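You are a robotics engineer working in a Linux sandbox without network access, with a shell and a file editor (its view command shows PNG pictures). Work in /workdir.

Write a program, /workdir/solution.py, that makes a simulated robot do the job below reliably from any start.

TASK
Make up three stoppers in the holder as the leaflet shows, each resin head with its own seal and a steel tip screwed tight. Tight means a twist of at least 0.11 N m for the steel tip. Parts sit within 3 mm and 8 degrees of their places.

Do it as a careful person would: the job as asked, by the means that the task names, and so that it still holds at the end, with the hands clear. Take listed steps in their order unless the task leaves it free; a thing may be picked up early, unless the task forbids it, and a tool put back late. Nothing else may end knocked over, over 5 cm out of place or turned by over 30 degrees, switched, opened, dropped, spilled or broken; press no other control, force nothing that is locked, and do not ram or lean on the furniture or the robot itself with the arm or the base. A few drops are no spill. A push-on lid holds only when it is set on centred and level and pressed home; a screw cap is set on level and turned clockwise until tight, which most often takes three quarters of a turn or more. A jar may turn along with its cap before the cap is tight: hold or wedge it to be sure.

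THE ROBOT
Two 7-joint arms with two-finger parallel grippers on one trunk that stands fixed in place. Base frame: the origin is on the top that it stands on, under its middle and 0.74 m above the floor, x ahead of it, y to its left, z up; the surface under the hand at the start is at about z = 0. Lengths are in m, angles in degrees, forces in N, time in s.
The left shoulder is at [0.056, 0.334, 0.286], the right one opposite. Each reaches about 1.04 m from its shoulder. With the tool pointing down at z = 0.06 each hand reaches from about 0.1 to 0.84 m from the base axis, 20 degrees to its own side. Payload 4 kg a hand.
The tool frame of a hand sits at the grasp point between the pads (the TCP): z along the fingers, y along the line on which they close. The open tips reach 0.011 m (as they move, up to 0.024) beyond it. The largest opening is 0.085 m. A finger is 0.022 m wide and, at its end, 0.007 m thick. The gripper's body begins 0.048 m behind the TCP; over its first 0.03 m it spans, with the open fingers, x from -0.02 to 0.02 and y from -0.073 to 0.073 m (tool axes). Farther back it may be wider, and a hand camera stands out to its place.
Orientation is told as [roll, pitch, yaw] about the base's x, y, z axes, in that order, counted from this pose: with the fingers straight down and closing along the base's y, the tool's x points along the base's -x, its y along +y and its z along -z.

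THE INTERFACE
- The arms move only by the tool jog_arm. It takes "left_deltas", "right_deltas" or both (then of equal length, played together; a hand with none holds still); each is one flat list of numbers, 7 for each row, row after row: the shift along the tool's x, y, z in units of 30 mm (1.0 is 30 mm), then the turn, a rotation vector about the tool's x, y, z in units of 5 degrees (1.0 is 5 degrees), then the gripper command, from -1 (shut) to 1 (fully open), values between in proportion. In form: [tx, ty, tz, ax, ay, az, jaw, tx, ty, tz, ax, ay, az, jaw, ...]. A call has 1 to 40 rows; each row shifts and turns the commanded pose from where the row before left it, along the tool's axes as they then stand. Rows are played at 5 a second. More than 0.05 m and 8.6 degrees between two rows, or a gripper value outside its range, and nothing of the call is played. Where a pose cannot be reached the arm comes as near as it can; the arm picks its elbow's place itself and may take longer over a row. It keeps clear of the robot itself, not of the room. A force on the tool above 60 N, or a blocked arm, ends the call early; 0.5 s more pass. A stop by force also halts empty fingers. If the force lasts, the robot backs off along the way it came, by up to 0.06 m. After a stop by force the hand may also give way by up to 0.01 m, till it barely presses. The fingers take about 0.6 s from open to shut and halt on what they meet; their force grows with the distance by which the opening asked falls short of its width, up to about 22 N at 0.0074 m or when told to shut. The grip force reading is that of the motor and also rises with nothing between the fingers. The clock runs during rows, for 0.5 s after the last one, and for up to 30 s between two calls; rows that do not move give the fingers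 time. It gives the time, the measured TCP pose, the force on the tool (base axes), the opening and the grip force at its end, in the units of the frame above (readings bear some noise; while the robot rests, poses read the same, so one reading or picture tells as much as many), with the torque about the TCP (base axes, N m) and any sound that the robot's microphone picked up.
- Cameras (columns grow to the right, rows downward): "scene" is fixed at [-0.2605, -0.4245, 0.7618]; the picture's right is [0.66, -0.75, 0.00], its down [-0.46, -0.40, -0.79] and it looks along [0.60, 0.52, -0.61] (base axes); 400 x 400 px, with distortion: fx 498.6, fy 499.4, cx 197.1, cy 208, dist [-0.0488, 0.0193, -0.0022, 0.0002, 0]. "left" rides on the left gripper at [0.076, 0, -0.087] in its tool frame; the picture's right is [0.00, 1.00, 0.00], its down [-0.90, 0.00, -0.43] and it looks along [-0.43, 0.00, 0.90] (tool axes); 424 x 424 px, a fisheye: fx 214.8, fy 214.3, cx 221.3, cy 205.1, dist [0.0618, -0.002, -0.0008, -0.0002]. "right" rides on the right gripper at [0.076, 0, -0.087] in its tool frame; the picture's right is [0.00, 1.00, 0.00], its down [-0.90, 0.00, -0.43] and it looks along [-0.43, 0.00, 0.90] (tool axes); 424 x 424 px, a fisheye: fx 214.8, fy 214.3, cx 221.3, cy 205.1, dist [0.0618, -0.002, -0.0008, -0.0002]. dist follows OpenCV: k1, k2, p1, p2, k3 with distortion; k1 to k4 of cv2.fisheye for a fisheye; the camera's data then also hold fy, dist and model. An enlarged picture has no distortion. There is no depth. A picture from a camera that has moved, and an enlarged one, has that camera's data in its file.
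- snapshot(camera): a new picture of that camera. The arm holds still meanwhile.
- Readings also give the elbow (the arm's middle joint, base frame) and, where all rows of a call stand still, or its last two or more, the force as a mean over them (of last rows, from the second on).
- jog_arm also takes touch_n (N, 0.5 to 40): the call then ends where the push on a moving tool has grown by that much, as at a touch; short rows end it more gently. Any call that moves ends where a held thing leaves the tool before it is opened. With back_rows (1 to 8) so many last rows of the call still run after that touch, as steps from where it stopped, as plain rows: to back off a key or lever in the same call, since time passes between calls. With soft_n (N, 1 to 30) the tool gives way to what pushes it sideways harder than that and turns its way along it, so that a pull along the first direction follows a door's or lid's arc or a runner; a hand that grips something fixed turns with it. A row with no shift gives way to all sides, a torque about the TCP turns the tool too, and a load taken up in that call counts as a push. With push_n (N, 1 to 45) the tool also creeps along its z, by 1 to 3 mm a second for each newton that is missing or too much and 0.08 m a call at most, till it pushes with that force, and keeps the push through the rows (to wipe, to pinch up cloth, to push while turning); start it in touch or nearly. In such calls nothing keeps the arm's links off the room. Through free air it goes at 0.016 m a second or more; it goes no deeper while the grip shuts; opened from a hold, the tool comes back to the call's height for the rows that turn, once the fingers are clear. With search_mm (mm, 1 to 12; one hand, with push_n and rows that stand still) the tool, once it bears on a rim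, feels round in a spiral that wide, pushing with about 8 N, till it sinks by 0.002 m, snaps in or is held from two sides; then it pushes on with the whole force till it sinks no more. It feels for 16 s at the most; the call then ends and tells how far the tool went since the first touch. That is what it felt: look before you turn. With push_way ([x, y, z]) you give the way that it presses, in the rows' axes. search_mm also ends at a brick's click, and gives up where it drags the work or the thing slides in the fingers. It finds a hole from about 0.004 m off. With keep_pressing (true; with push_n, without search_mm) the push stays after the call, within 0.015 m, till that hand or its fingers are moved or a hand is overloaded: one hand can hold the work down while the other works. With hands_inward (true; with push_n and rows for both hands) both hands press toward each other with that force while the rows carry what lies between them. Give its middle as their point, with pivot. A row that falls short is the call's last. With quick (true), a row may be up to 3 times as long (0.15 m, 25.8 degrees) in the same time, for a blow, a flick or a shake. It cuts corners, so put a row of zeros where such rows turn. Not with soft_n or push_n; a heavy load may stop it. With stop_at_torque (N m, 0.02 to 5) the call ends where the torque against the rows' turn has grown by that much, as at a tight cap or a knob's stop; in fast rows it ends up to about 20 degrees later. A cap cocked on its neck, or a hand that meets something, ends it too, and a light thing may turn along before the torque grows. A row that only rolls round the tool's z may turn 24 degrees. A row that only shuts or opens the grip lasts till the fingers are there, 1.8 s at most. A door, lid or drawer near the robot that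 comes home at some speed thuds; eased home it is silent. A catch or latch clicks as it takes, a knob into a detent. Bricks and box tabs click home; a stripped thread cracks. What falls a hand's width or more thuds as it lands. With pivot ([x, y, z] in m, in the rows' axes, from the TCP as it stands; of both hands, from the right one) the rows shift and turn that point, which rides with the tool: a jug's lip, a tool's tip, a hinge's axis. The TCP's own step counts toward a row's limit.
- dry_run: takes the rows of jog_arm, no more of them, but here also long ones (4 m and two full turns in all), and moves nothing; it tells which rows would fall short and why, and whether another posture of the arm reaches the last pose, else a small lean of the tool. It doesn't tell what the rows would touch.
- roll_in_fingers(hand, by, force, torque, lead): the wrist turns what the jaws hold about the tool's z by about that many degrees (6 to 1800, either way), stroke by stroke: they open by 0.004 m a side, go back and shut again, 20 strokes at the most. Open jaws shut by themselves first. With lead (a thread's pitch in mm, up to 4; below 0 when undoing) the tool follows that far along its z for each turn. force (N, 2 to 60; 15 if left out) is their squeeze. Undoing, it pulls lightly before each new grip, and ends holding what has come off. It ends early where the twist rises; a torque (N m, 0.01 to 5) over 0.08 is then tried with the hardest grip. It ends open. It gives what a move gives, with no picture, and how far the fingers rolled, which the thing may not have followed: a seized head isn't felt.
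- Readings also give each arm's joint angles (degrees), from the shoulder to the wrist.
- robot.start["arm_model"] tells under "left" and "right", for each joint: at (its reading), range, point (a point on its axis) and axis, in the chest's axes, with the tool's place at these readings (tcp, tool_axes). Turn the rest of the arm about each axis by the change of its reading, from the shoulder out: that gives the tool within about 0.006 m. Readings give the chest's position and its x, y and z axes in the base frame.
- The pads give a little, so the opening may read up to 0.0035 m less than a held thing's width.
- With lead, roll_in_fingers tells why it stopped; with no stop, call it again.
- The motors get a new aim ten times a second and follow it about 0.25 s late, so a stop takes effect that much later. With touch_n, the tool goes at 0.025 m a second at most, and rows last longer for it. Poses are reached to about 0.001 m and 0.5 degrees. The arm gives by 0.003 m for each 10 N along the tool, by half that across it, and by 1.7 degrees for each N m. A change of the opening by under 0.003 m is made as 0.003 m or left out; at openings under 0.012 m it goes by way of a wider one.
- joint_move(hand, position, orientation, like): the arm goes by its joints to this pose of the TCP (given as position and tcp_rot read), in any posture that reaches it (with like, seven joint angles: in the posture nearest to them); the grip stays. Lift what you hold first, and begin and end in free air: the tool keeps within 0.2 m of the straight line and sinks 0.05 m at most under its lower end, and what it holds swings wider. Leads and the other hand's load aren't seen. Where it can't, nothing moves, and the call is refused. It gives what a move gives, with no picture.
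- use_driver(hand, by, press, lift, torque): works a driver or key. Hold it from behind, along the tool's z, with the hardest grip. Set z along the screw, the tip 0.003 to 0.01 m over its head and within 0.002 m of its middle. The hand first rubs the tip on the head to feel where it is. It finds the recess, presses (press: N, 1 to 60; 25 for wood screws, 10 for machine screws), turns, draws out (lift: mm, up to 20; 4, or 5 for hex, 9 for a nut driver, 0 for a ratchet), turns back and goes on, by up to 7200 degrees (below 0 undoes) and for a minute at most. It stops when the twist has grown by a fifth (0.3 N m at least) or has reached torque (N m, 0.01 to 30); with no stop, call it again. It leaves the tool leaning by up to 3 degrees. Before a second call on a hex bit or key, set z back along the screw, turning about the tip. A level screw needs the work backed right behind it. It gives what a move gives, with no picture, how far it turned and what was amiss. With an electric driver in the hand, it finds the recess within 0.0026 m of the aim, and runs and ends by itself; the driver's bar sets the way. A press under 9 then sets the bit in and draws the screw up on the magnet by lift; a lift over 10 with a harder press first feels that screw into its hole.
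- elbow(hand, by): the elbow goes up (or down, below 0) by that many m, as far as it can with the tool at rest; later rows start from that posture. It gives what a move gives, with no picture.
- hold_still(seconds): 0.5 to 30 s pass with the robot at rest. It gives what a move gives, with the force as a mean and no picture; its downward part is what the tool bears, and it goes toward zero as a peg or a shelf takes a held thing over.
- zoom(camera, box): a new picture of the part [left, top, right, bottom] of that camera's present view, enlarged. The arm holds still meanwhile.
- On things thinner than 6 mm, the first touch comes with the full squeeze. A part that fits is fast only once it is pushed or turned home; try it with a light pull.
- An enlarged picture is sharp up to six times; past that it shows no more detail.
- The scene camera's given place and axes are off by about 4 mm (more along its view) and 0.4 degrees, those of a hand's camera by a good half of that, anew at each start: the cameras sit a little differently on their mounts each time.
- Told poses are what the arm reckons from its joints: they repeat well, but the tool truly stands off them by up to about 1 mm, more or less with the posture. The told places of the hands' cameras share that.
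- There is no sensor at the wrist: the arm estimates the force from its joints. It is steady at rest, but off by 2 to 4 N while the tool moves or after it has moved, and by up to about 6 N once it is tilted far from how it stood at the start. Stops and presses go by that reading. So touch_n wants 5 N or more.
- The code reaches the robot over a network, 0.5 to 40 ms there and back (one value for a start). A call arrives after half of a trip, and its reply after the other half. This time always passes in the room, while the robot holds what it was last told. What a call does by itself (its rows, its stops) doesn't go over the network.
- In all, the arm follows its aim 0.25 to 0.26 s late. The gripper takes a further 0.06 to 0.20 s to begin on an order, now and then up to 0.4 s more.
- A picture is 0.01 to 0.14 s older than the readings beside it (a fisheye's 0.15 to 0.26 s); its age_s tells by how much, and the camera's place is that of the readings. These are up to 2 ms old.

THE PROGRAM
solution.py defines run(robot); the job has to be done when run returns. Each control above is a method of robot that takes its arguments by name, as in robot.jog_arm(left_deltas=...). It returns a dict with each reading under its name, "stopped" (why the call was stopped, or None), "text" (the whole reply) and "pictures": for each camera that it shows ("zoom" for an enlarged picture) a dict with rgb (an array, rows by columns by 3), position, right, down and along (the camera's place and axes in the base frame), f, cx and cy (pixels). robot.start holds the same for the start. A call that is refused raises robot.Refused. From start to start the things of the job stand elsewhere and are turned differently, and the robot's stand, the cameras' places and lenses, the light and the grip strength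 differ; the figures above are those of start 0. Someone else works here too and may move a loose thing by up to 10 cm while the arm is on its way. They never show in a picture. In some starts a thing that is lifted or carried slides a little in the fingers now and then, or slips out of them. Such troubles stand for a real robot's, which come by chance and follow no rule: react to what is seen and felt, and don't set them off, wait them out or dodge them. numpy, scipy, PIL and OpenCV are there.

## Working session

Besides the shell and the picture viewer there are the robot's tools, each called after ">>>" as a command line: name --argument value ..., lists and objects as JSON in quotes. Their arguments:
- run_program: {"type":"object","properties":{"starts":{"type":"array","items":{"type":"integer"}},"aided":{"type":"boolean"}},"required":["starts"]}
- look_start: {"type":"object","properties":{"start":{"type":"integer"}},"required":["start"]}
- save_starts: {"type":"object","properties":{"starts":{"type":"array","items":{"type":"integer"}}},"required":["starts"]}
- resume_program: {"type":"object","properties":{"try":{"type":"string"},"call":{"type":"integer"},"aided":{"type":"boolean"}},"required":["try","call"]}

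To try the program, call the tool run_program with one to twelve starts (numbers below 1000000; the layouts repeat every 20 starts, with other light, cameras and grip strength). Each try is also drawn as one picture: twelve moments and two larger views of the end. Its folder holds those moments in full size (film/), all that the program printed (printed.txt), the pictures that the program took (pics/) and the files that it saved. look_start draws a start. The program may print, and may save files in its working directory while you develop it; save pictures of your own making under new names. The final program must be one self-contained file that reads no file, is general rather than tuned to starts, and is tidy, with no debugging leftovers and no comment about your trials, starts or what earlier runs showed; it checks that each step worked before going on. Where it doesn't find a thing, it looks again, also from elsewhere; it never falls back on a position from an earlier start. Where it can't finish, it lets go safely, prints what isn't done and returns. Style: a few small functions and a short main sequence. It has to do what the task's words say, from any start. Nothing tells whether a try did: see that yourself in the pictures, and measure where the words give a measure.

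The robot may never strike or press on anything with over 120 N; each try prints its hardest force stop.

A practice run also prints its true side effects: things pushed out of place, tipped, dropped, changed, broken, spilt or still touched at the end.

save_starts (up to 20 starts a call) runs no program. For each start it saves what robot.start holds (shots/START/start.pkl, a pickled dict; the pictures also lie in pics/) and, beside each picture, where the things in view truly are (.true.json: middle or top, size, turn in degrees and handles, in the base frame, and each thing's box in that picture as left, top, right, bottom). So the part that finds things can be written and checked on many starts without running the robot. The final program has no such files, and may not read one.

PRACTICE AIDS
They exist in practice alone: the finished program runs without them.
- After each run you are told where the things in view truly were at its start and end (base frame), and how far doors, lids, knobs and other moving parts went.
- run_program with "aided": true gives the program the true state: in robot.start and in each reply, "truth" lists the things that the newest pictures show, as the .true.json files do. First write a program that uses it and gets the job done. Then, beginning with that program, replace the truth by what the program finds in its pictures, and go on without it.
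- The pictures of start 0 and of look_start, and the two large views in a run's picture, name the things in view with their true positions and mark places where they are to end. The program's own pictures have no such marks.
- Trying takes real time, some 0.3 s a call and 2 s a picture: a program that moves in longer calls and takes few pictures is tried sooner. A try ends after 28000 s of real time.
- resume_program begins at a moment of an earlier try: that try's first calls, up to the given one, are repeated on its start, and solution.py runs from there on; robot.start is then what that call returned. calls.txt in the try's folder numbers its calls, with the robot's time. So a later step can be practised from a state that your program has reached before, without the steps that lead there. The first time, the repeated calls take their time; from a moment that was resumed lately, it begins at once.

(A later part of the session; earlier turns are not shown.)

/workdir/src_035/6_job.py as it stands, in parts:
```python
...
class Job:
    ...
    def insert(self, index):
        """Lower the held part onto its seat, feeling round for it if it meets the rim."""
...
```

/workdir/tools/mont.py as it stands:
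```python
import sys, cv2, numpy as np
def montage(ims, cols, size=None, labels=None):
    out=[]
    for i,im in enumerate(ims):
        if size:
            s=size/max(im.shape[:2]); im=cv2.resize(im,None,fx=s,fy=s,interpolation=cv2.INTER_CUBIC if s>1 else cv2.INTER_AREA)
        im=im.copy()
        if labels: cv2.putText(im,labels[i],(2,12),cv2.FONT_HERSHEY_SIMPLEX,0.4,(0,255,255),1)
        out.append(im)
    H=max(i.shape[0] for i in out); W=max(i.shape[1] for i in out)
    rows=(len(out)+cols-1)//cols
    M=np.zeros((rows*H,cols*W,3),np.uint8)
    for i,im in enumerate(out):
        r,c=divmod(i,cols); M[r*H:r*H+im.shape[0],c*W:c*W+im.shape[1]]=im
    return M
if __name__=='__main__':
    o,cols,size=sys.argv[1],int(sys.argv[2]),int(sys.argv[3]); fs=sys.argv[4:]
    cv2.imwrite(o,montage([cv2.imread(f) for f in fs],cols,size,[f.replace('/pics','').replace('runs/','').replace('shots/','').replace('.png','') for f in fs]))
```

>>> run_program --starts '[1003,2006,3008,4011,5014,6015,7016,8017,9018,10019,11001,12002]'

```text
start 1003: the program ran to its end; ended at 845 s after 320 calls; force stops 0; side effects: none; picture: runs/035_start1003/film.png
truly, at the start (base frame, m): square resin head middle [0.233, 0.134, 0.028], turned 2.0 degrees; ribbed seal middle [0.394, 0.114, 0.011], turned 6.0 degrees; six-sided resin head middle [0.209, 0.023, 0.028], turned -8.0 degrees; ribbed seal middle [0.452, -0.039, 0.011], turned -92.0 degrees; eight-sided resin head middle [0.428, 0.182, 0.028], turned -9.0 degrees; ribbed seal middle [0.357, -0.142, 0.011], turned -167.0 degrees; steel tip middle [0.462, 0.037, 0.009], turned 21.0 degrees; steel tip middle [0.277, 0.283, 0.009], turned -179.0 degrees; steel tip middle [0.247, -0.09, 0.009], turned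 16.0 degrees; leaflet middle [0.618, -0.003, 0.133], turned -91.0 degrees; pouring funnel middle [0.44, 0.46, 0.027], turned 90.0 degrees; funnel block middle [0.44, 0.46, 0.01], turned -90.0 degrees; thumb nut middle [0.335, 0.42, 0.008], turned 90.0 degrees; ball stopper pattern middle [0.345, 0.495, 0.022], turned -90.0 degrees; thumb nut middle [0.265, 0.42, 0.008], turned 90.0 degrees; locating dome middle [0.475, 0.54, 0.009], turned 90.0 degrees
truly, at the end (base frame, m): square resin head middle [0.32, 0.097, 0.043], turned -2.0 degrees; ribbed seal middle [0.32, 0.097, 0.052], turned 3.0 degrees; six-sided resin head middle [0.32, 0.025, 0.043], turned -33.0 degrees; ribbed seal middle [0.32, 0.025, 0.052], turned -96.0 degrees; eight-sided resin head middle [0.32, -0.047, 0.043], turned -4.0 degrees; ribbed seal middle [0.32, -0.047, 0.052], turned -171.0 degrees; steel tip middle [0.32, 0.097, 0.078], turned 152.0 degrees; steel tip middle [0.32, -0.047, 0.078], turned -117.0 degrees; steel tip middle [0.32, 0.025, 0.078], turned -109.0 degrees; faceted stopper pattern middle [0.265, 0.575, 0.023], turned -90.0 degrees; pointed stopper pattern middle [0.265, 0.495, 0.025], turned -90.0 degrees
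All three stoppers are made up.

start 2006: the program ran to its end; ended at 1005 s after 371 calls; force stops 0; side effects: none; picture: runs/035_start2006/film.png
truly, at the start (base frame, m): square resin head middle [0.316, 0.119, 0.028], turned -97.0 degrees; ribbed seal middle [0.217, -0.345, 0.011], turned 51.0 degrees; six-sided resin head middle [0.169, -0.174, 0.028], turned -178.0 degrees; ribbed seal middle [0.113, -0.169, 0.011], turned -34.0 degrees; eight-sided resin head middle [0.197, 0.029, 0.028], turned 6.0 degrees; ribbed seal middle [0.414, -0.091, 0.011], turned 46.0 degrees; steel tip middle [0.38, 0.09, 0.009], turned 150.0 degrees; steel tip middle [0.188, 0.14, 0.009], turned 172.0 degrees; steel tip middle [0.3, -0.281, 0.009], turned -142.0 degrees; leaflet middle [0.562, -0.098, 0.133], turned -92.0 degrees; pouring funnel middle [0.39, 0.31, 0.027], turned 90.0 degrees; lid middle [0.615, -0.605, 0.173], turned -115.0 degrees; funnel block middle [0.39, 0.31, 0.01], turned -90.0 degrees; thumb nut middle [0.285, 0.27, 0.008], turned 90.0 degrees; locating dome middle [0.425, 0.39, 0.009], turned 90.0 degrees; spray can middle [0.615, -0.605, 0.089], turned -115.0 degrees
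truly, at the end (base frame, m): square resin head middle [0.27, -0.053, 0.043], turned -92.0 degrees; ribbed seal middle [0.27, -0.053, 0.052], turned 0.0 degrees; six-sided resin head middle [0.27, -0.125, 0.043], turned -153.0 degrees; ribbed seal middle [0.27, -0.125, 0.052], turned -37.0 degrees; eight-sided resin head middle [0.27, -0.197, 0.043], turned 41.0 degrees; ribbed seal middle [0.271, -0.197, 0.052], turned 26.0 degrees; steel tip middle [0.27, -0.053, 0.078], turned -65.0 degrees; steel tip middle [0.27, -0.197, 0.078], turned -67.0 degrees; steel tip middle [0.27, -0.125, 0.078], turned 55.0 degrees; faceted stopper pattern middle [0.215, 0.425, 0.023], turned -90.0 degrees; mould box base middle [0.27, 0.645, 0.049], turned -90.0 degrees; pointed stopper pattern middle [0.215, 0.345, 0.025], turned -90.0 degrees
Trying again: the steel tip is no longer where it was.
All three stoppers are made up.

start 3008: the program ran to its end; ended at 1018 s after 388 calls; force stops 0; side effects: none; picture: runs/035_start3008/film.png
truly, at the start (base frame, m): square resin head middle [0.263, 0.163, 0.028], turned 2.0 degrees; ribbed seal middle [0.099, -0.173, 0.011], turned -80.0 degrees; six-sided resin head middle [0.073, 0.087, 0.028], turned -119.0 degrees; ribbed seal middle [0.085, -0.121, 0.011], turned 112.0 degrees; eight-sided resin head middle [0.147, 0.109, 0.028], turned 138.0 degrees; ribbed seal middle [0.019, -0.087, 0.011], turned 131.0 degrees; steel tip middle [0.076, -0.059, 0.009], turned 3.0 degrees; steel tip middle [0.165, -0.041, 0.009], turned 84.0 degrees; steel tip middle [0.298, -0.166, 0.009], turned -133.0 degrees; leaflet middle [0.466, -0.136, 0.133], turned -77.0 degrees; pouring funnel middle [0.34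, 0.36, 0.027], turned 90.0 degrees; funnel block middle [0.34, 0.36, 0.01], turned -90.0 degrees; lid middle [0.565, -0.555, 0.173], turned -115.0 degrees; thumb nut middle [0.235, 0.32, 0.008], turned 90.0 degrees; ball stopper pattern middle [0.245, 0.395, 0.022], turned -90.0 degrees; locating dome middle [0.375, 0.44, 0.009], turned 90.0 degrees
truly, at the end (base frame, m): square resin head middle [0.22, -0.003, 0.043], turned 1.0 degrees; ribbed seal middle [0.22, -0.003, 0.052], turned -61.0 degrees; six-sided resin head middle [0.22, -0.075, 0.043], turned -151.0 degrees; ribbed seal middle [0.22, -0.075, 0.052], turned 122.0 degrees; eight-sided resin head middle [0.22, -0.147, 0.043], turned 179.0 degrees; ribbed seal middle [0.219, -0.147, 0.052], turned 145.0 degrees; steel tip middle [0.22, -0.075, 0.078], turned -70.0 degrees; steel tip middle [0.22, -0.003, 0.078], turned 44.0 degrees; steel tip middle [0.22, -0.147, 0.078], turned 24.0 degrees; faceted stopper pattern middle [0.165, 0.475, 0.023], turned -90.0 degrees; pointed stopper pattern middle [0.165, 0.395, 0.025], turned -90.0 degrees; mould box base middle [0.22, 0.695, 0.049], turned -90.0 degrees; drum stopper pattern middle [0.245, 0.475, 0.02], turned -90.0 degrees; thumb nut middle [0.165, 0.32, 0.008], turned 90.0 degrees; ball stopper pattern middle [0.245, 0.395, 0.022], turned -90.0 degrees
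Trying again: the part slipped in the fingers.
All three stoppers are made up.

start 4011: the program ran to its end; ended at 951 s after 338 calls; force stops 0; side effects: none; picture: runs/035_start4011/film.png
truly, at the start (base frame, m): square resin head middle [0.408, -0.125, 0.028], turned -163.0 degrees; ribbed seal middle [0.472, -0.209, 0.011], turned 89.0 degrees; six-sided resin head middle [0.431, 0.13, 0.028], turned -36.0 degrees; ribbed seal middle [0.361, -0.238, 0.011], turned -109.0 degrees; eight-sided resin head middle [0.471, 0.207, 0.028], turned 40.0 degrees; ribbed seal middle [0.198, -0.371, 0.011], turned 118.0 degrees; steel tip middle [0.157, -0.133, 0.009], turned -97.0 degrees; steel tip middle [0.271, 0.081, 0.009], turned -140.0 degrees; steel tip middle [0.194, -0.299, 0.009], turned 114.0 degrees; leaflet middle [0.61, -0.072, 0.133], turned -89.0 degrees; lid middle [0.665, -0.555, 0.173], turned -115.0 degrees; pouring funnel middle [0.44, 0.36, 0.027], turned 90.0 degrees; thumb nut middle [0.335, 0.32, 0.008], turned 90.0 degrees; funnel block middle [0.44, 0.36, 0.01], turned -90.0 degrees; thumb nut middle [0.265, 0.32, 0.008], turned 90.0 degrees; ball stopper pattern middle [0.345, 0.395, 0.022], turned -90.0 degrees
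truly, at the end (base frame, m): square resin head middle [0.32, -0.003, 0.043], turned -92.0 degrees; ribbed seal middle [0.32, -0.003, 0.052], turned 147.0 degrees; six-sided resin head middle [0.32, -0.075, 0.043], turned -93.0 degrees; ribbed seal middle [0.32, -0.075, 0.052], turned -65.0 degrees; eight-sided resin head middle [0.32, -0.147, 0.043], turned -49.0 degrees; ribbed seal middle [0.32, -0.147, 0.052], turned 97.0 degrees; steel tip middle [0.32, -0.075, 0.078], turned 60.0 degrees; steel tip middle [0.32, -0.003, 0.078], turned -59.0 degrees; steel tip middle [0.32, -0.147, 0.078], turned 12.0 degrees; faceted stopper pattern middle [0.265, 0.475, 0.023], turned -90.0 degrees
Trying again: the square head is no longer where it was.
All three stoppers are made up.

start 5014: the program ran to its end; ended at 873 s after 328 calls; force stops 0; side effects: none; picture: runs/035_start5014/film.png
truly, at the start (base frame, m): square resin head middle [0.408, -0.066, 0.028], turned -96.0 degrees; ribbed seal middle [0.313, -0.144, 0.011], turned 12.0 degrees; six-sided resin head middle [0.423, 0.04, 0.028], turned -49.0 degrees; ribbed seal middle [0.198, -0.044, 0.011], turned -9.0 degrees; eight-sided resin head middle [0.355, 0.219, 0.028], turned 78.0 degrees; ribbed seal middle [0.292, -0.257, 0.011], turned 125.0 degrees; steel tip middle [0.238, 0.309, 0.009], turned 14.0 degrees; steel tip middle [0.293, 0.326, 0.009], turned -61.0 degrees; steel tip middle [0.131, -0.237, 0.009], turned -92.0 degrees; leaflet middle [0.599, -0.024, 0.133], turned -96.0 degrees; thumb nut middle [0.335, 0.42, 0.008], turned 90.0 degrees; pouring funnel middle [0.44, 0.46, 0.027], turned 90.0 degrees; thumb nut middle [0.265, 0.42, 0.008], turned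 90.0 degrees; funnel block middle [0.44, 0.46, 0.01], turned -90.0 degrees; ball stopper pattern middle [0.345, 0.495, 0.022], turned -90.0 degrees; lid middle [0.665, -0.455, 0.173], turned -115.0 degrees
truly, at the end (base frame, m): square resin head middle [0.32, 0.097, 0.043], turned -88.0 degrees; ribbed seal middle [0.32, 0.097, 0.052], turned -3.0 degrees; six-sided resin head middle [0.32, 0.025, 0.043], turned -30.0 degrees; ribbed seal middle [0.32, 0.025, 0.052], turned -45.0 degrees; eight-sided resin head middle [0.32, -0.047, 0.043], turned 87.0 degrees; ribbed seal middle [0.32, -0.047, 0.052], turned 121.0 degrees; steel tip middle [0.32, 0.097, 0.078], turned -112.0 degrees; steel tip middle [0.32, 0.025, 0.078], turned -141.0 degrees; steel tip middle [0.32, -0.047, 0.078], turned 169.0 degrees; faceted stopper pattern middle [0.265, 0.575, 0.023], turned -90.0 degrees; pointed stopper pattern middle [0.265, 0.495, 0.025], turned -90.0 degrees
Trying again: the steel tip is no longer where it was.
All three stoppers are made up.

start 6015: the program ran to its end; ended at 874 s after 323 calls; force stops 0; side effects: none; picture: runs/035_start6015/film.png
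truly, at the start (base frame, m): square resin head middle [0.156, 0.088, 0.028], turned 95.0 degrees; ribbed seal middle [0.127, 0.006, 0.011], turned -93.0 degrees; six-sided resin head middle [0.213, 0.167, 0.028], turned -5.0 degrees; ribbed seal middle [0.131, -0.076, 0.011], turned 70.0 degrees; eight-sided resin head middle [0.382, 0.106, 0.028], turned 102.0 degrees; ribbed seal middle [0.089, -0.171, 0.011], turned 78.0 degrees; steel tip middle [0.258, -0.263, 0.009], turned 54.0 degrees; steel tip middle [0.223, 0.085, 0.009], turned 174.0 degrees; steel tip middle [0.474, 0.072, 0.009], turned 64.0 degrees; leaflet middle [0.507, -0.195, 0.133], turned -87.0 degrees; pouring funnel middle [0.39, 0.36, 0.027], turned 90.0 degrees; funnel block middle [0.39, 0.36, 0.01], turned -90.0 degrees; locating dome middle [0.425, 0.44, 0.009], turned 90.0 degrees; thumb nut middle [0.285, 0.32, 0.008], turned 90.0 degrees; ball stopper pattern middle [0.295, 0.395, 0.022], turned -90.0 degrees; locating dome middle [0.37, 0.44, 0.009], turned 90.0 degrees
truly, at the end (base frame, m): square resin head middle [0.27, -0.003, 0.043], turned 88.0 degrees; ribbed seal middle [0.27, -0.003, 0.052], turned -96.0 degrees; six-sided resin head middle [0.27, -0.075, 0.043], turned -33.0 degrees; ribbed seal middle [0.27, -0.075, 0.052], turned 51.0 degrees; eight-sided resin head middle [0.27, -0.147, 0.043], turned 131.0 degrees; ribbed seal middle [0.27, -0.146, 0.052], turned 88.0 degrees; steel tip middle [0.27, -0.075, 0.078], turned -80.0 degrees; steel tip middle [0.27, -0.003, 0.078], turned -150.0 degrees; steel tip middle [0.27, -0.147, 0.078], turned -168.0 degrees; faceted stopper pattern middle [0.215, 0.475, 0.023], turned -90.0 degrees; pointed stopper pattern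 middle [0.215, 0.395, 0.025], turned -90.0 degrees; mould box base middle [0.27, 0.695, 0.049], turned -90.0 degrees
All three stoppers are made up.

start 7016: the program ran to its end; ended at 965 s after 369 calls; force stops 0; side effects: none; picture: runs/035_start7016/film.png
truly, at the start (base frame, m): square resin head middle [0.196, -0.175, 0.028], turned -52.0 degrees; ribbed seal middle [0.319, -0.359, 0.011], turned 117.0 degrees; six-sided resin head middle [0.332, 0.119, 0.028], turned 167.0 degrees; ribbed seal middle [0.224, -0.526, 0.011], turned 31.0 degrees; eight-sided resin head middle [0.447, 0.036, 0.028], turned -109.0 degrees; ribbed seal middle [0.416, -0.236, 0.011], turned 175.0 degrees; steel tip middle [0.252, -0.126, 0.009], turned 108.0 degrees; steel tip middle [0.222, -0.292, 0.009], turned 164.0 degrees; steel tip middle [0.404, -0.299, 0.009], turned 167.0 degrees; lid middle [0.665, -0.655, 0.173], turned -115.0 degrees; leaflet middle [0.618, -0.191, 0.133], turned -90.0 degrees; spray can middle [0.665, -0.655, 0.089], turned -115.0 degrees; pouring funnel middle [0.44, 0.26, 0.027], turned 90.0 degrees; funnel block middle [0.44, 0.26, 0.01], turned -90.0 degrees; thumb nut middle [0.335, 0.22, 0.008], turned 90.0 degrees; locating dome middle [0.475, 0.34, 0.009], turned 90.0 degrees
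truly, at the end (base frame, m): square resin head middle [0.32, -0.103, 0.043], turned -2.0 degrees; ribbed seal middle [0.32, -0.103, 0.052], turned 101.0 degrees; six-sided resin head middle [0.32, -0.175, 0.043], turned 147.0 degrees; ribbed seal middle [0.32, -0.175, 0.052], turned 11.0 degrees; eight-sided resin head middle [0.32, -0.247, 0.043], turned -139.0 degrees; ribbed seal middle [0.32, -0.247, 0.052], turned -173.0 degrees; steel tip middle [0.32, -0.103, 0.078], turned -7.0 degrees; steel tip middle [0.32, -0.175, 0.078], turned 72.0 degrees; steel tip middle [0.32, -0.247, 0.078], turned -127.0 degrees
Trying again: the part slipped in the fingers.
Trying again: the part slipped in the fingers.
All three stoppers are made up.

start 8017: the program ran to its end; ended at 991 s after 375 calls; force stops 0; side effects: none; picture: runs/035_start8017/film.png
truly, at the start (base frame, m): square resin head middle [0.083, -0.107, 0.028], turned -3.0 degrees; ribbed seal middle [0.393, -0.381, 0.011], turned -2.0 degrees; six-sided resin head middle [0.258, 0.016, 0.028], turned 157.0 degrees; ribbed seal middle [0.138, -0.362, 0.011], turned -25.0 degrees; eight-sided resin head middle [0.361, -0.038, 0.028], turned 26.0 degrees; ribbed seal middle [0.34, -0.285, 0.011], turned 131.0 degrees; steel tip middle [0.343, -0.389, 0.009], turned 98.0 degrees; steel tip middle [0.395, -0.435, 0.009], turned 27.0 degrees; steel tip middle [0.414, -0.281, 0.009], turned 108.0 degrees; leaflet middle [0.564, -0.275, 0.133], turned -90.0 degrees; lid middle [0.615, -0.755, 0.173], turned -115.0 degrees; spray can middle [0.615, -0.755, 0.089], turned -115.0 degrees; pouring funnel middle [0.39, 0.16, 0.027], turned 90.0 degrees; thumb nut middle [0.285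, 0.12, 0.008], turned 90.0 degrees; funnel block middle [0.39, 0.16, 0.01], turned -90.0 degrees; thumb nut middle [0.215, 0.12, 0.008], turned 90.0 degrees
truly, at the end (base frame, m): square resin head middle [0.27, -0.203, 0.043], turned -2.0 degrees; ribbed seal middle [0.27, -0.203, 0.052], turned -20.0 degrees; six-sided resin head middle [0.27, -0.275, 0.043], turned 147.0 degrees; ribbed seal middle [0.27, -0.275, 0.052], turned -75.0 degrees; eight-sided resin head middle [0.27, -0.347, 0.043], turned 41.0 degrees; ribbed seal middle [0.27, -0.347, 0.052], turned 142.0 degrees; steel tip middle [0.27, -0.347, 0.078], turned 103.0 degrees; steel tip middle [0.27, -0.275, 0.078], turned 38.0 degrees; steel tip middle [0.27, -0.203, 0.078], turned 73.0 degrees; mould box base middle [0.27, 0.495, 0.049], turned -90.0 degrees
All three stoppers are made up.

start 9018: the program ran to its end; ended at 960 s after 354 calls; force stops 0; side effects: none; picture: runs/035_start9018/film.png
truly, at the start (base frame, m): square resin head middle [0.085, 0.017, 0.028], turned 87.0 degrees; ribbed seal middle [0.332, -0.434, 0.011], turned -165.0 degrees; six-sided resin head middle [0.125, -0.196, 0.028], turned 12.0 degrees; ribbed seal middle [0.382, -0.368, 0.011], turned 113.0 degrees; eight-sided resin head middle [0.424, 0.095, 0.028], turned -167.0 degrees; ribbed seal middle [0.255, -0.376, 0.011], turned -79.0 degrees; steel tip middle [0.363, -0.105, 0.009], turned 145.0 degrees; steel tip middle [0.045, -0.178, 0.009], turned -132.0 degrees; steel tip middle [0.281, -0.457, 0.009], turned 101.0 degrees; lid middle [0.615, -0.655, 0.173], turned -115.0 degrees; leaflet middle [0.563, -0.16, 0.133], turned -90.0 degrees; spray can middle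 [0.615, -0.655, 0.089], turned -115.0 degrees; gloss paint tin middle [0.585, -0.775, 0.059], turned -80.0 degrees
truly, at the end (base frame, m): square resin head middle [0.27, -0.103, 0.043], turned 89.0 degrees; ribbed seal middle [0.27, -0.103, 0.052], turned -93.0 degrees; six-sided resin head middle [0.27, -0.175, 0.043], turned 29.0 degrees; ribbed seal middle [0.27, -0.175, 0.052], turned 110.0 degrees; eight-sided resin head middle [0.27, -0.247, 0.043], turned 177.0 degrees; ribbed seal middle [0.27, -0.247, 0.052], turned -98.0 degrees; steel tip middle [0.27, -0.103, 0.078], turned -113.0 degrees; steel tip middle [0.27, -0.175, 0.078], turned 82.0 degrees; steel tip middle [0.27, -0.247, 0.078], turned 52.0 degrees; faceted stopper pattern middle [0.215, 0.375, 0.023], turned -90.0 degrees; mould box base middle [0.27, 0.595, 0.049], turned -90.0 degrees
All three stoppers are made up.

start 10019: the program ran to its end; ended at 934 s after 368 calls; force stops 0; side effects: none; picture: runs/035_start10019/film.png
truly, at the start (base frame, m): square resin head middle [0.252, 0.089, 0.028], turned -4.0 degrees; ribbed seal middle [0.18, -0.192, 0.011], turned -85.0 degrees; six-sided resin head middle [0.404, -0.05, 0.028], turned 180.0 degrees; ribbed seal middle [0.396, -0.183, 0.011], turned 16.0 degrees; eight-sided resin head middle [0.375, 0.12, 0.028], turned -5.0 degrees; ribbed seal middle [0.236, -0.027, 0.011], turned 16.0 degrees; steel tip middle [0.291, -0.335, 0.009], turned 23.0 degrees; steel tip middle [0.141, -0.041, 0.009], turned 137.0 degrees; steel tip middle [0.355, 0.206, 0.009], turned 42.0 degrees; leaflet middle [0.584, -0.241, 0.133], turned -85.0 degrees; pouring funnel middle [0.44, 0.31, 0.027], turned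 90.0 degrees; thumb nut middle [0.335, 0.27, 0.008], turned 90.0 degrees; funnel block middle [0.44, 0.31, 0.01], turned -90.0 degrees; ball stopper pattern middle [0.345, 0.345, 0.022], turned -90.0 degrees; thumb nut middle [0.265, 0.27, 0.008], turned 90.0 degrees; locating dome middle [0.42, 0.39, 0.009], turned 90.0 degrees
truly, at the end (base frame, m): square resin head middle [0.32, -0.053, 0.043], turned -2.0 degrees; ribbed seal middle [0.32, -0.053, 0.052], turned -57.0 degrees; six-sided resin head middle [0.32, -0.125, 0.043], turned 147.0 degrees; ribbed seal middle [0.32, -0.125, 0.052], turned -2.0 degrees; eight-sided resin head middle [0.32, -0.197, 0.043], turned -4.0 degrees; ribbed seal middle [0.32, -0.197, 0.052], turned 57.0 degrees; steel tip middle [0.32, -0.125, 0.078], turned -35.0 degrees; steel tip middle [0.32, -0.053, 0.078], turned 106.0 degrees; steel tip middle [0.32, -0.197, 0.078], turned -176.0 degrees; faceted stopper pattern middle [0.265, 0.425, 0.023], turned -90.0 degrees
Trying again: the part slipped in the fingers.
Trying again: the steel tip is no longer where it was.
All three stoppers are made up.

start 11001: the program ran to its end; ended at 1016 s after 395 calls; force stops 0; side effects: none; picture: runs/035_start11001/film.png
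truly, at the start (base frame, m): square resin head middle [0.235, 0.017, 0.028], turned 83.0 degrees; ribbed seal middle [0.26, -0.393, 0.011], turned -134.0 degrees; six-sided resin head middle [0.357, 0.091, 0.028], turned 38.0 degrees; ribbed seal middle [0.341, -0.212, 0.011], turned -171.0 degrees; eight-sided resin head middle [0.166, -0.071, 0.028], turned -168.0 degrees; ribbed seal middle [0.102, -0.396, 0.011], turned -100.0 degrees; steel tip middle [0.35, -0.28, 0.009], turned -130.0 degrees; steel tip middle [0.097, -0.182, 0.009], turned 68.0 degrees; steel tip middle [0.34, -0.501, 0.009], turned -152.0 degrees; lid middle [0.565, -0.705, 0.173], turned -115.0 degrees; spray can middle [0.565, -0.705, 0.089], turned -115.0 degrees; leaflet middle [0.507, -0.107, 0.133], turned -93.0 degrees; gloss paint tin middle [0.535, -0.825, 0.059], turned -80.0 degrees; pouring funnel middle [0.34, 0.21, 0.027], turned 90.0 degrees; funnel block middle [0.34, 0.21, 0.01], turned -90.0 degrees; thumb nut middle [0.235, 0.17, 0.008], turned 90.0 degrees
truly, at the end (base frame, m): square resin head middle [0.22, -0.153, 0.043], turned 88.0 degrees; ribbed seal middle [0.22, -0.153, 0.052], turned -106.0 degrees; six-sided resin head middle [0.22, -0.225, 0.043], turned 27.0 degrees; ribbed seal middle [0.219, -0.225, 0.052], turned -174.0 degrees; eight-sided resin head middle [0.22, -0.297, 0.043], turned 176.0 degrees; ribbed seal middle [0.22, -0.297, 0.052], turned -60.0 degrees; steel tip middle [0.22, -0.225, 0.078], turned 109.0 degrees; steel tip middle [0.22, -0.153, 0.078], turned 12.0 degrees; steel tip middle [0.22, -0.297, 0.078], turned -63.0 degrees; mould box base middle [0.22, 0.545, 0.049], turned -90.0 degrees; faceted stopper pattern middle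 [0.165, 0.325, 0.023], turned -90.0 degrees
All three stoppers are made up.

start 12002: the program ran to its end; ended at 929 s after 337 calls; force stops 0; side effects: none; picture: runs/035_start12002/film.png
truly, at the start (base frame, m): square resin head middle [0.072, -0.088, 0.028], turned 134.0 degrees; ribbed seal middle [0.345, -0.332, 0.011], turned -35.0 degrees; six-sided resin head middle [0.12, 0.04, 0.028], turned 116.0 degrees; ribbed seal middle [0.335, -0.221, 0.011], turned 122.0 degrees; eight-sided resin head middle [0.144, -0.1, 0.028], turned -120.0 degrees; ribbed seal middle [0.14, -0.232, 0.011], turned 65.0 degrees; steel tip middle [0.268, -0.458, 0.009], turned -32.0 degrees; steel tip middle [0.299, 0.115, 0.009], turned -145.0 degrees; steel tip middle [0.163, -0.291, 0.009], turned -165.0 degrees; lid middle [0.565, -0.705, 0.173], turned -115.0 degrees; spray can middle [0.565, -0.705, 0.089], turned -115.0 degrees; leaflet middle [0.515, -0.238, 0.133], turned -90.0 degrees; gloss paint tin middle [0.535, -0.825, 0.059], turned -80.0 degrees; pouring funnel middle [0.34, 0.21, 0.027], turned 90.0 degrees; funnel block middle [0.34, 0.21, 0.01], turned -90.0 degrees
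truly, at the end (base frame, m): square resin head middle [0.22, -0.153, 0.043], turned -179.0 degrees; ribbed seal middle [0.221, -0.153, 0.052], turned -19.0 degrees; six-sided resin head middle [0.22, -0.225, 0.043], turned 90.0 degrees; ribbed seal middle [0.22, -0.225, 0.052], turned 106.0 degrees; eight-sided resin head middle [0.22, -0.297, 0.043], turned -136.0 degrees; ribbed seal middle [0.22, -0.297, 0.052], turned 94.0 degrees; steel tip middle [0.22, -0.225, 0.078], turned -144.0 degrees; steel tip middle [0.22, -0.297, 0.078], turned -54.0 degrees; steel tip middle [0.22, -0.153, 0.078], turned 36.0 degrees; mould box base middle [0.22, 0.545, 0.049], turned -90.0 degrees; faceted stopper pattern middle [0.165, 0.325, 0.023], turned -90.0 degrees
All three stoppers are made up.
```

View /workdir/runs/035_start7016/film.png

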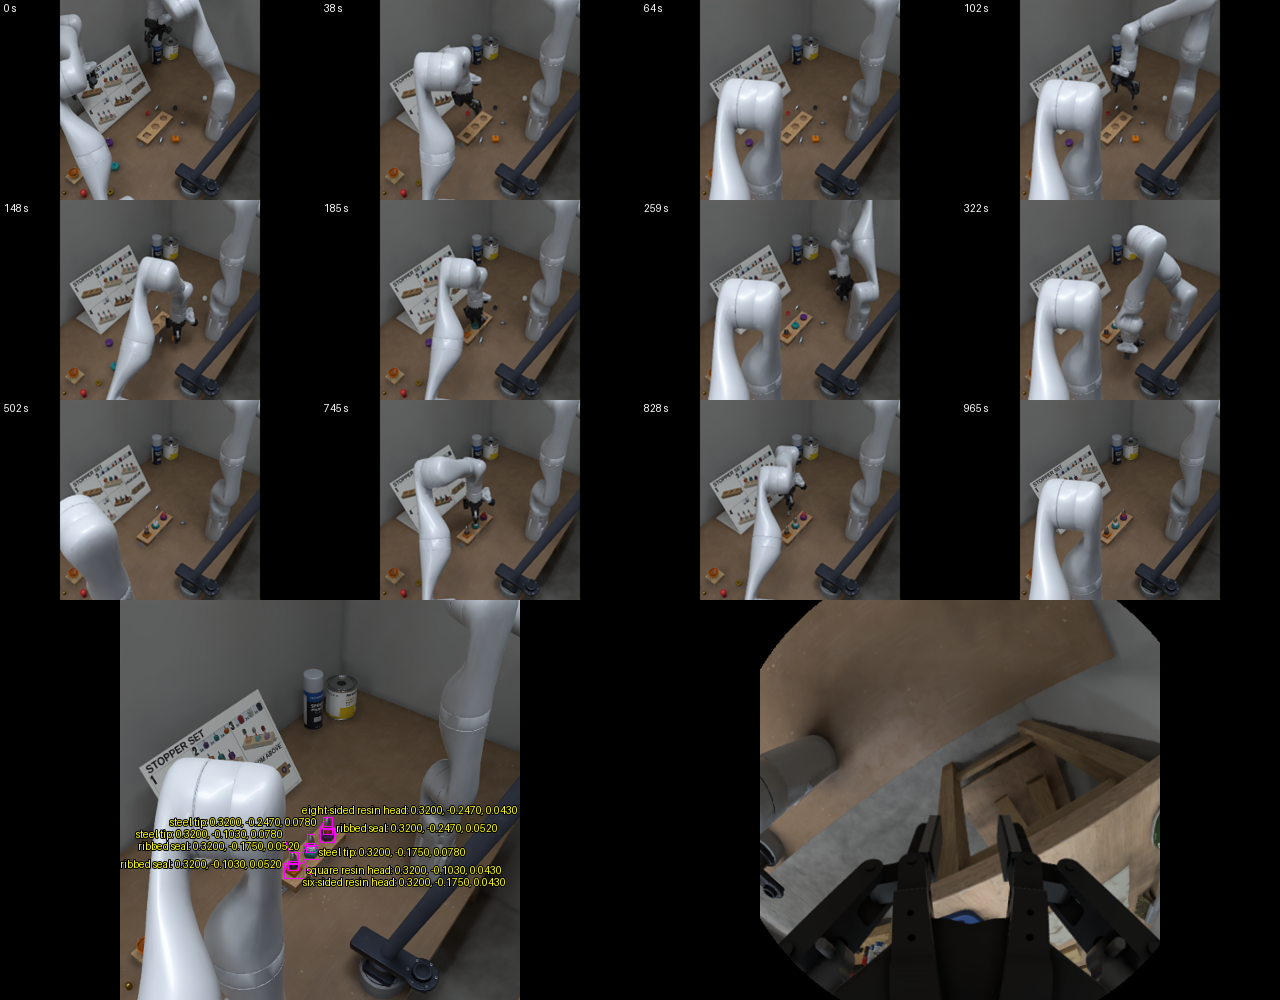

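```bash
cd /workdir; ls runs/035_start7016/film; python3 - <<'E'
import glob,sys,cv2
sys.path.insert(0,'tools')
from mont import montage
ims=[];lab=[]
for r in sorted(glob.glob('runs/035_*'),key=lambda r:int(r.split('start')[1])):
    f=sorted(glob.glob(r+'/pics/*_zoom.png'),key=lambda f:int(f.split('/')[-1].split('_')[0]))[-1]
    ims.append(cv2.imread(f)); lab.append(r.split('start')[1])
cv2.imwrite('tmp/m.png',montage(ims,6,280,lab))
E
```

```text
00_0s.png
01_38s.png
02_64s.png
03_102s.png
04_148s.png
05_185s.png
06_259s.png
07_322s.png
08_502s.png
09_745s.png
10_828s.png
11_965s.png
```

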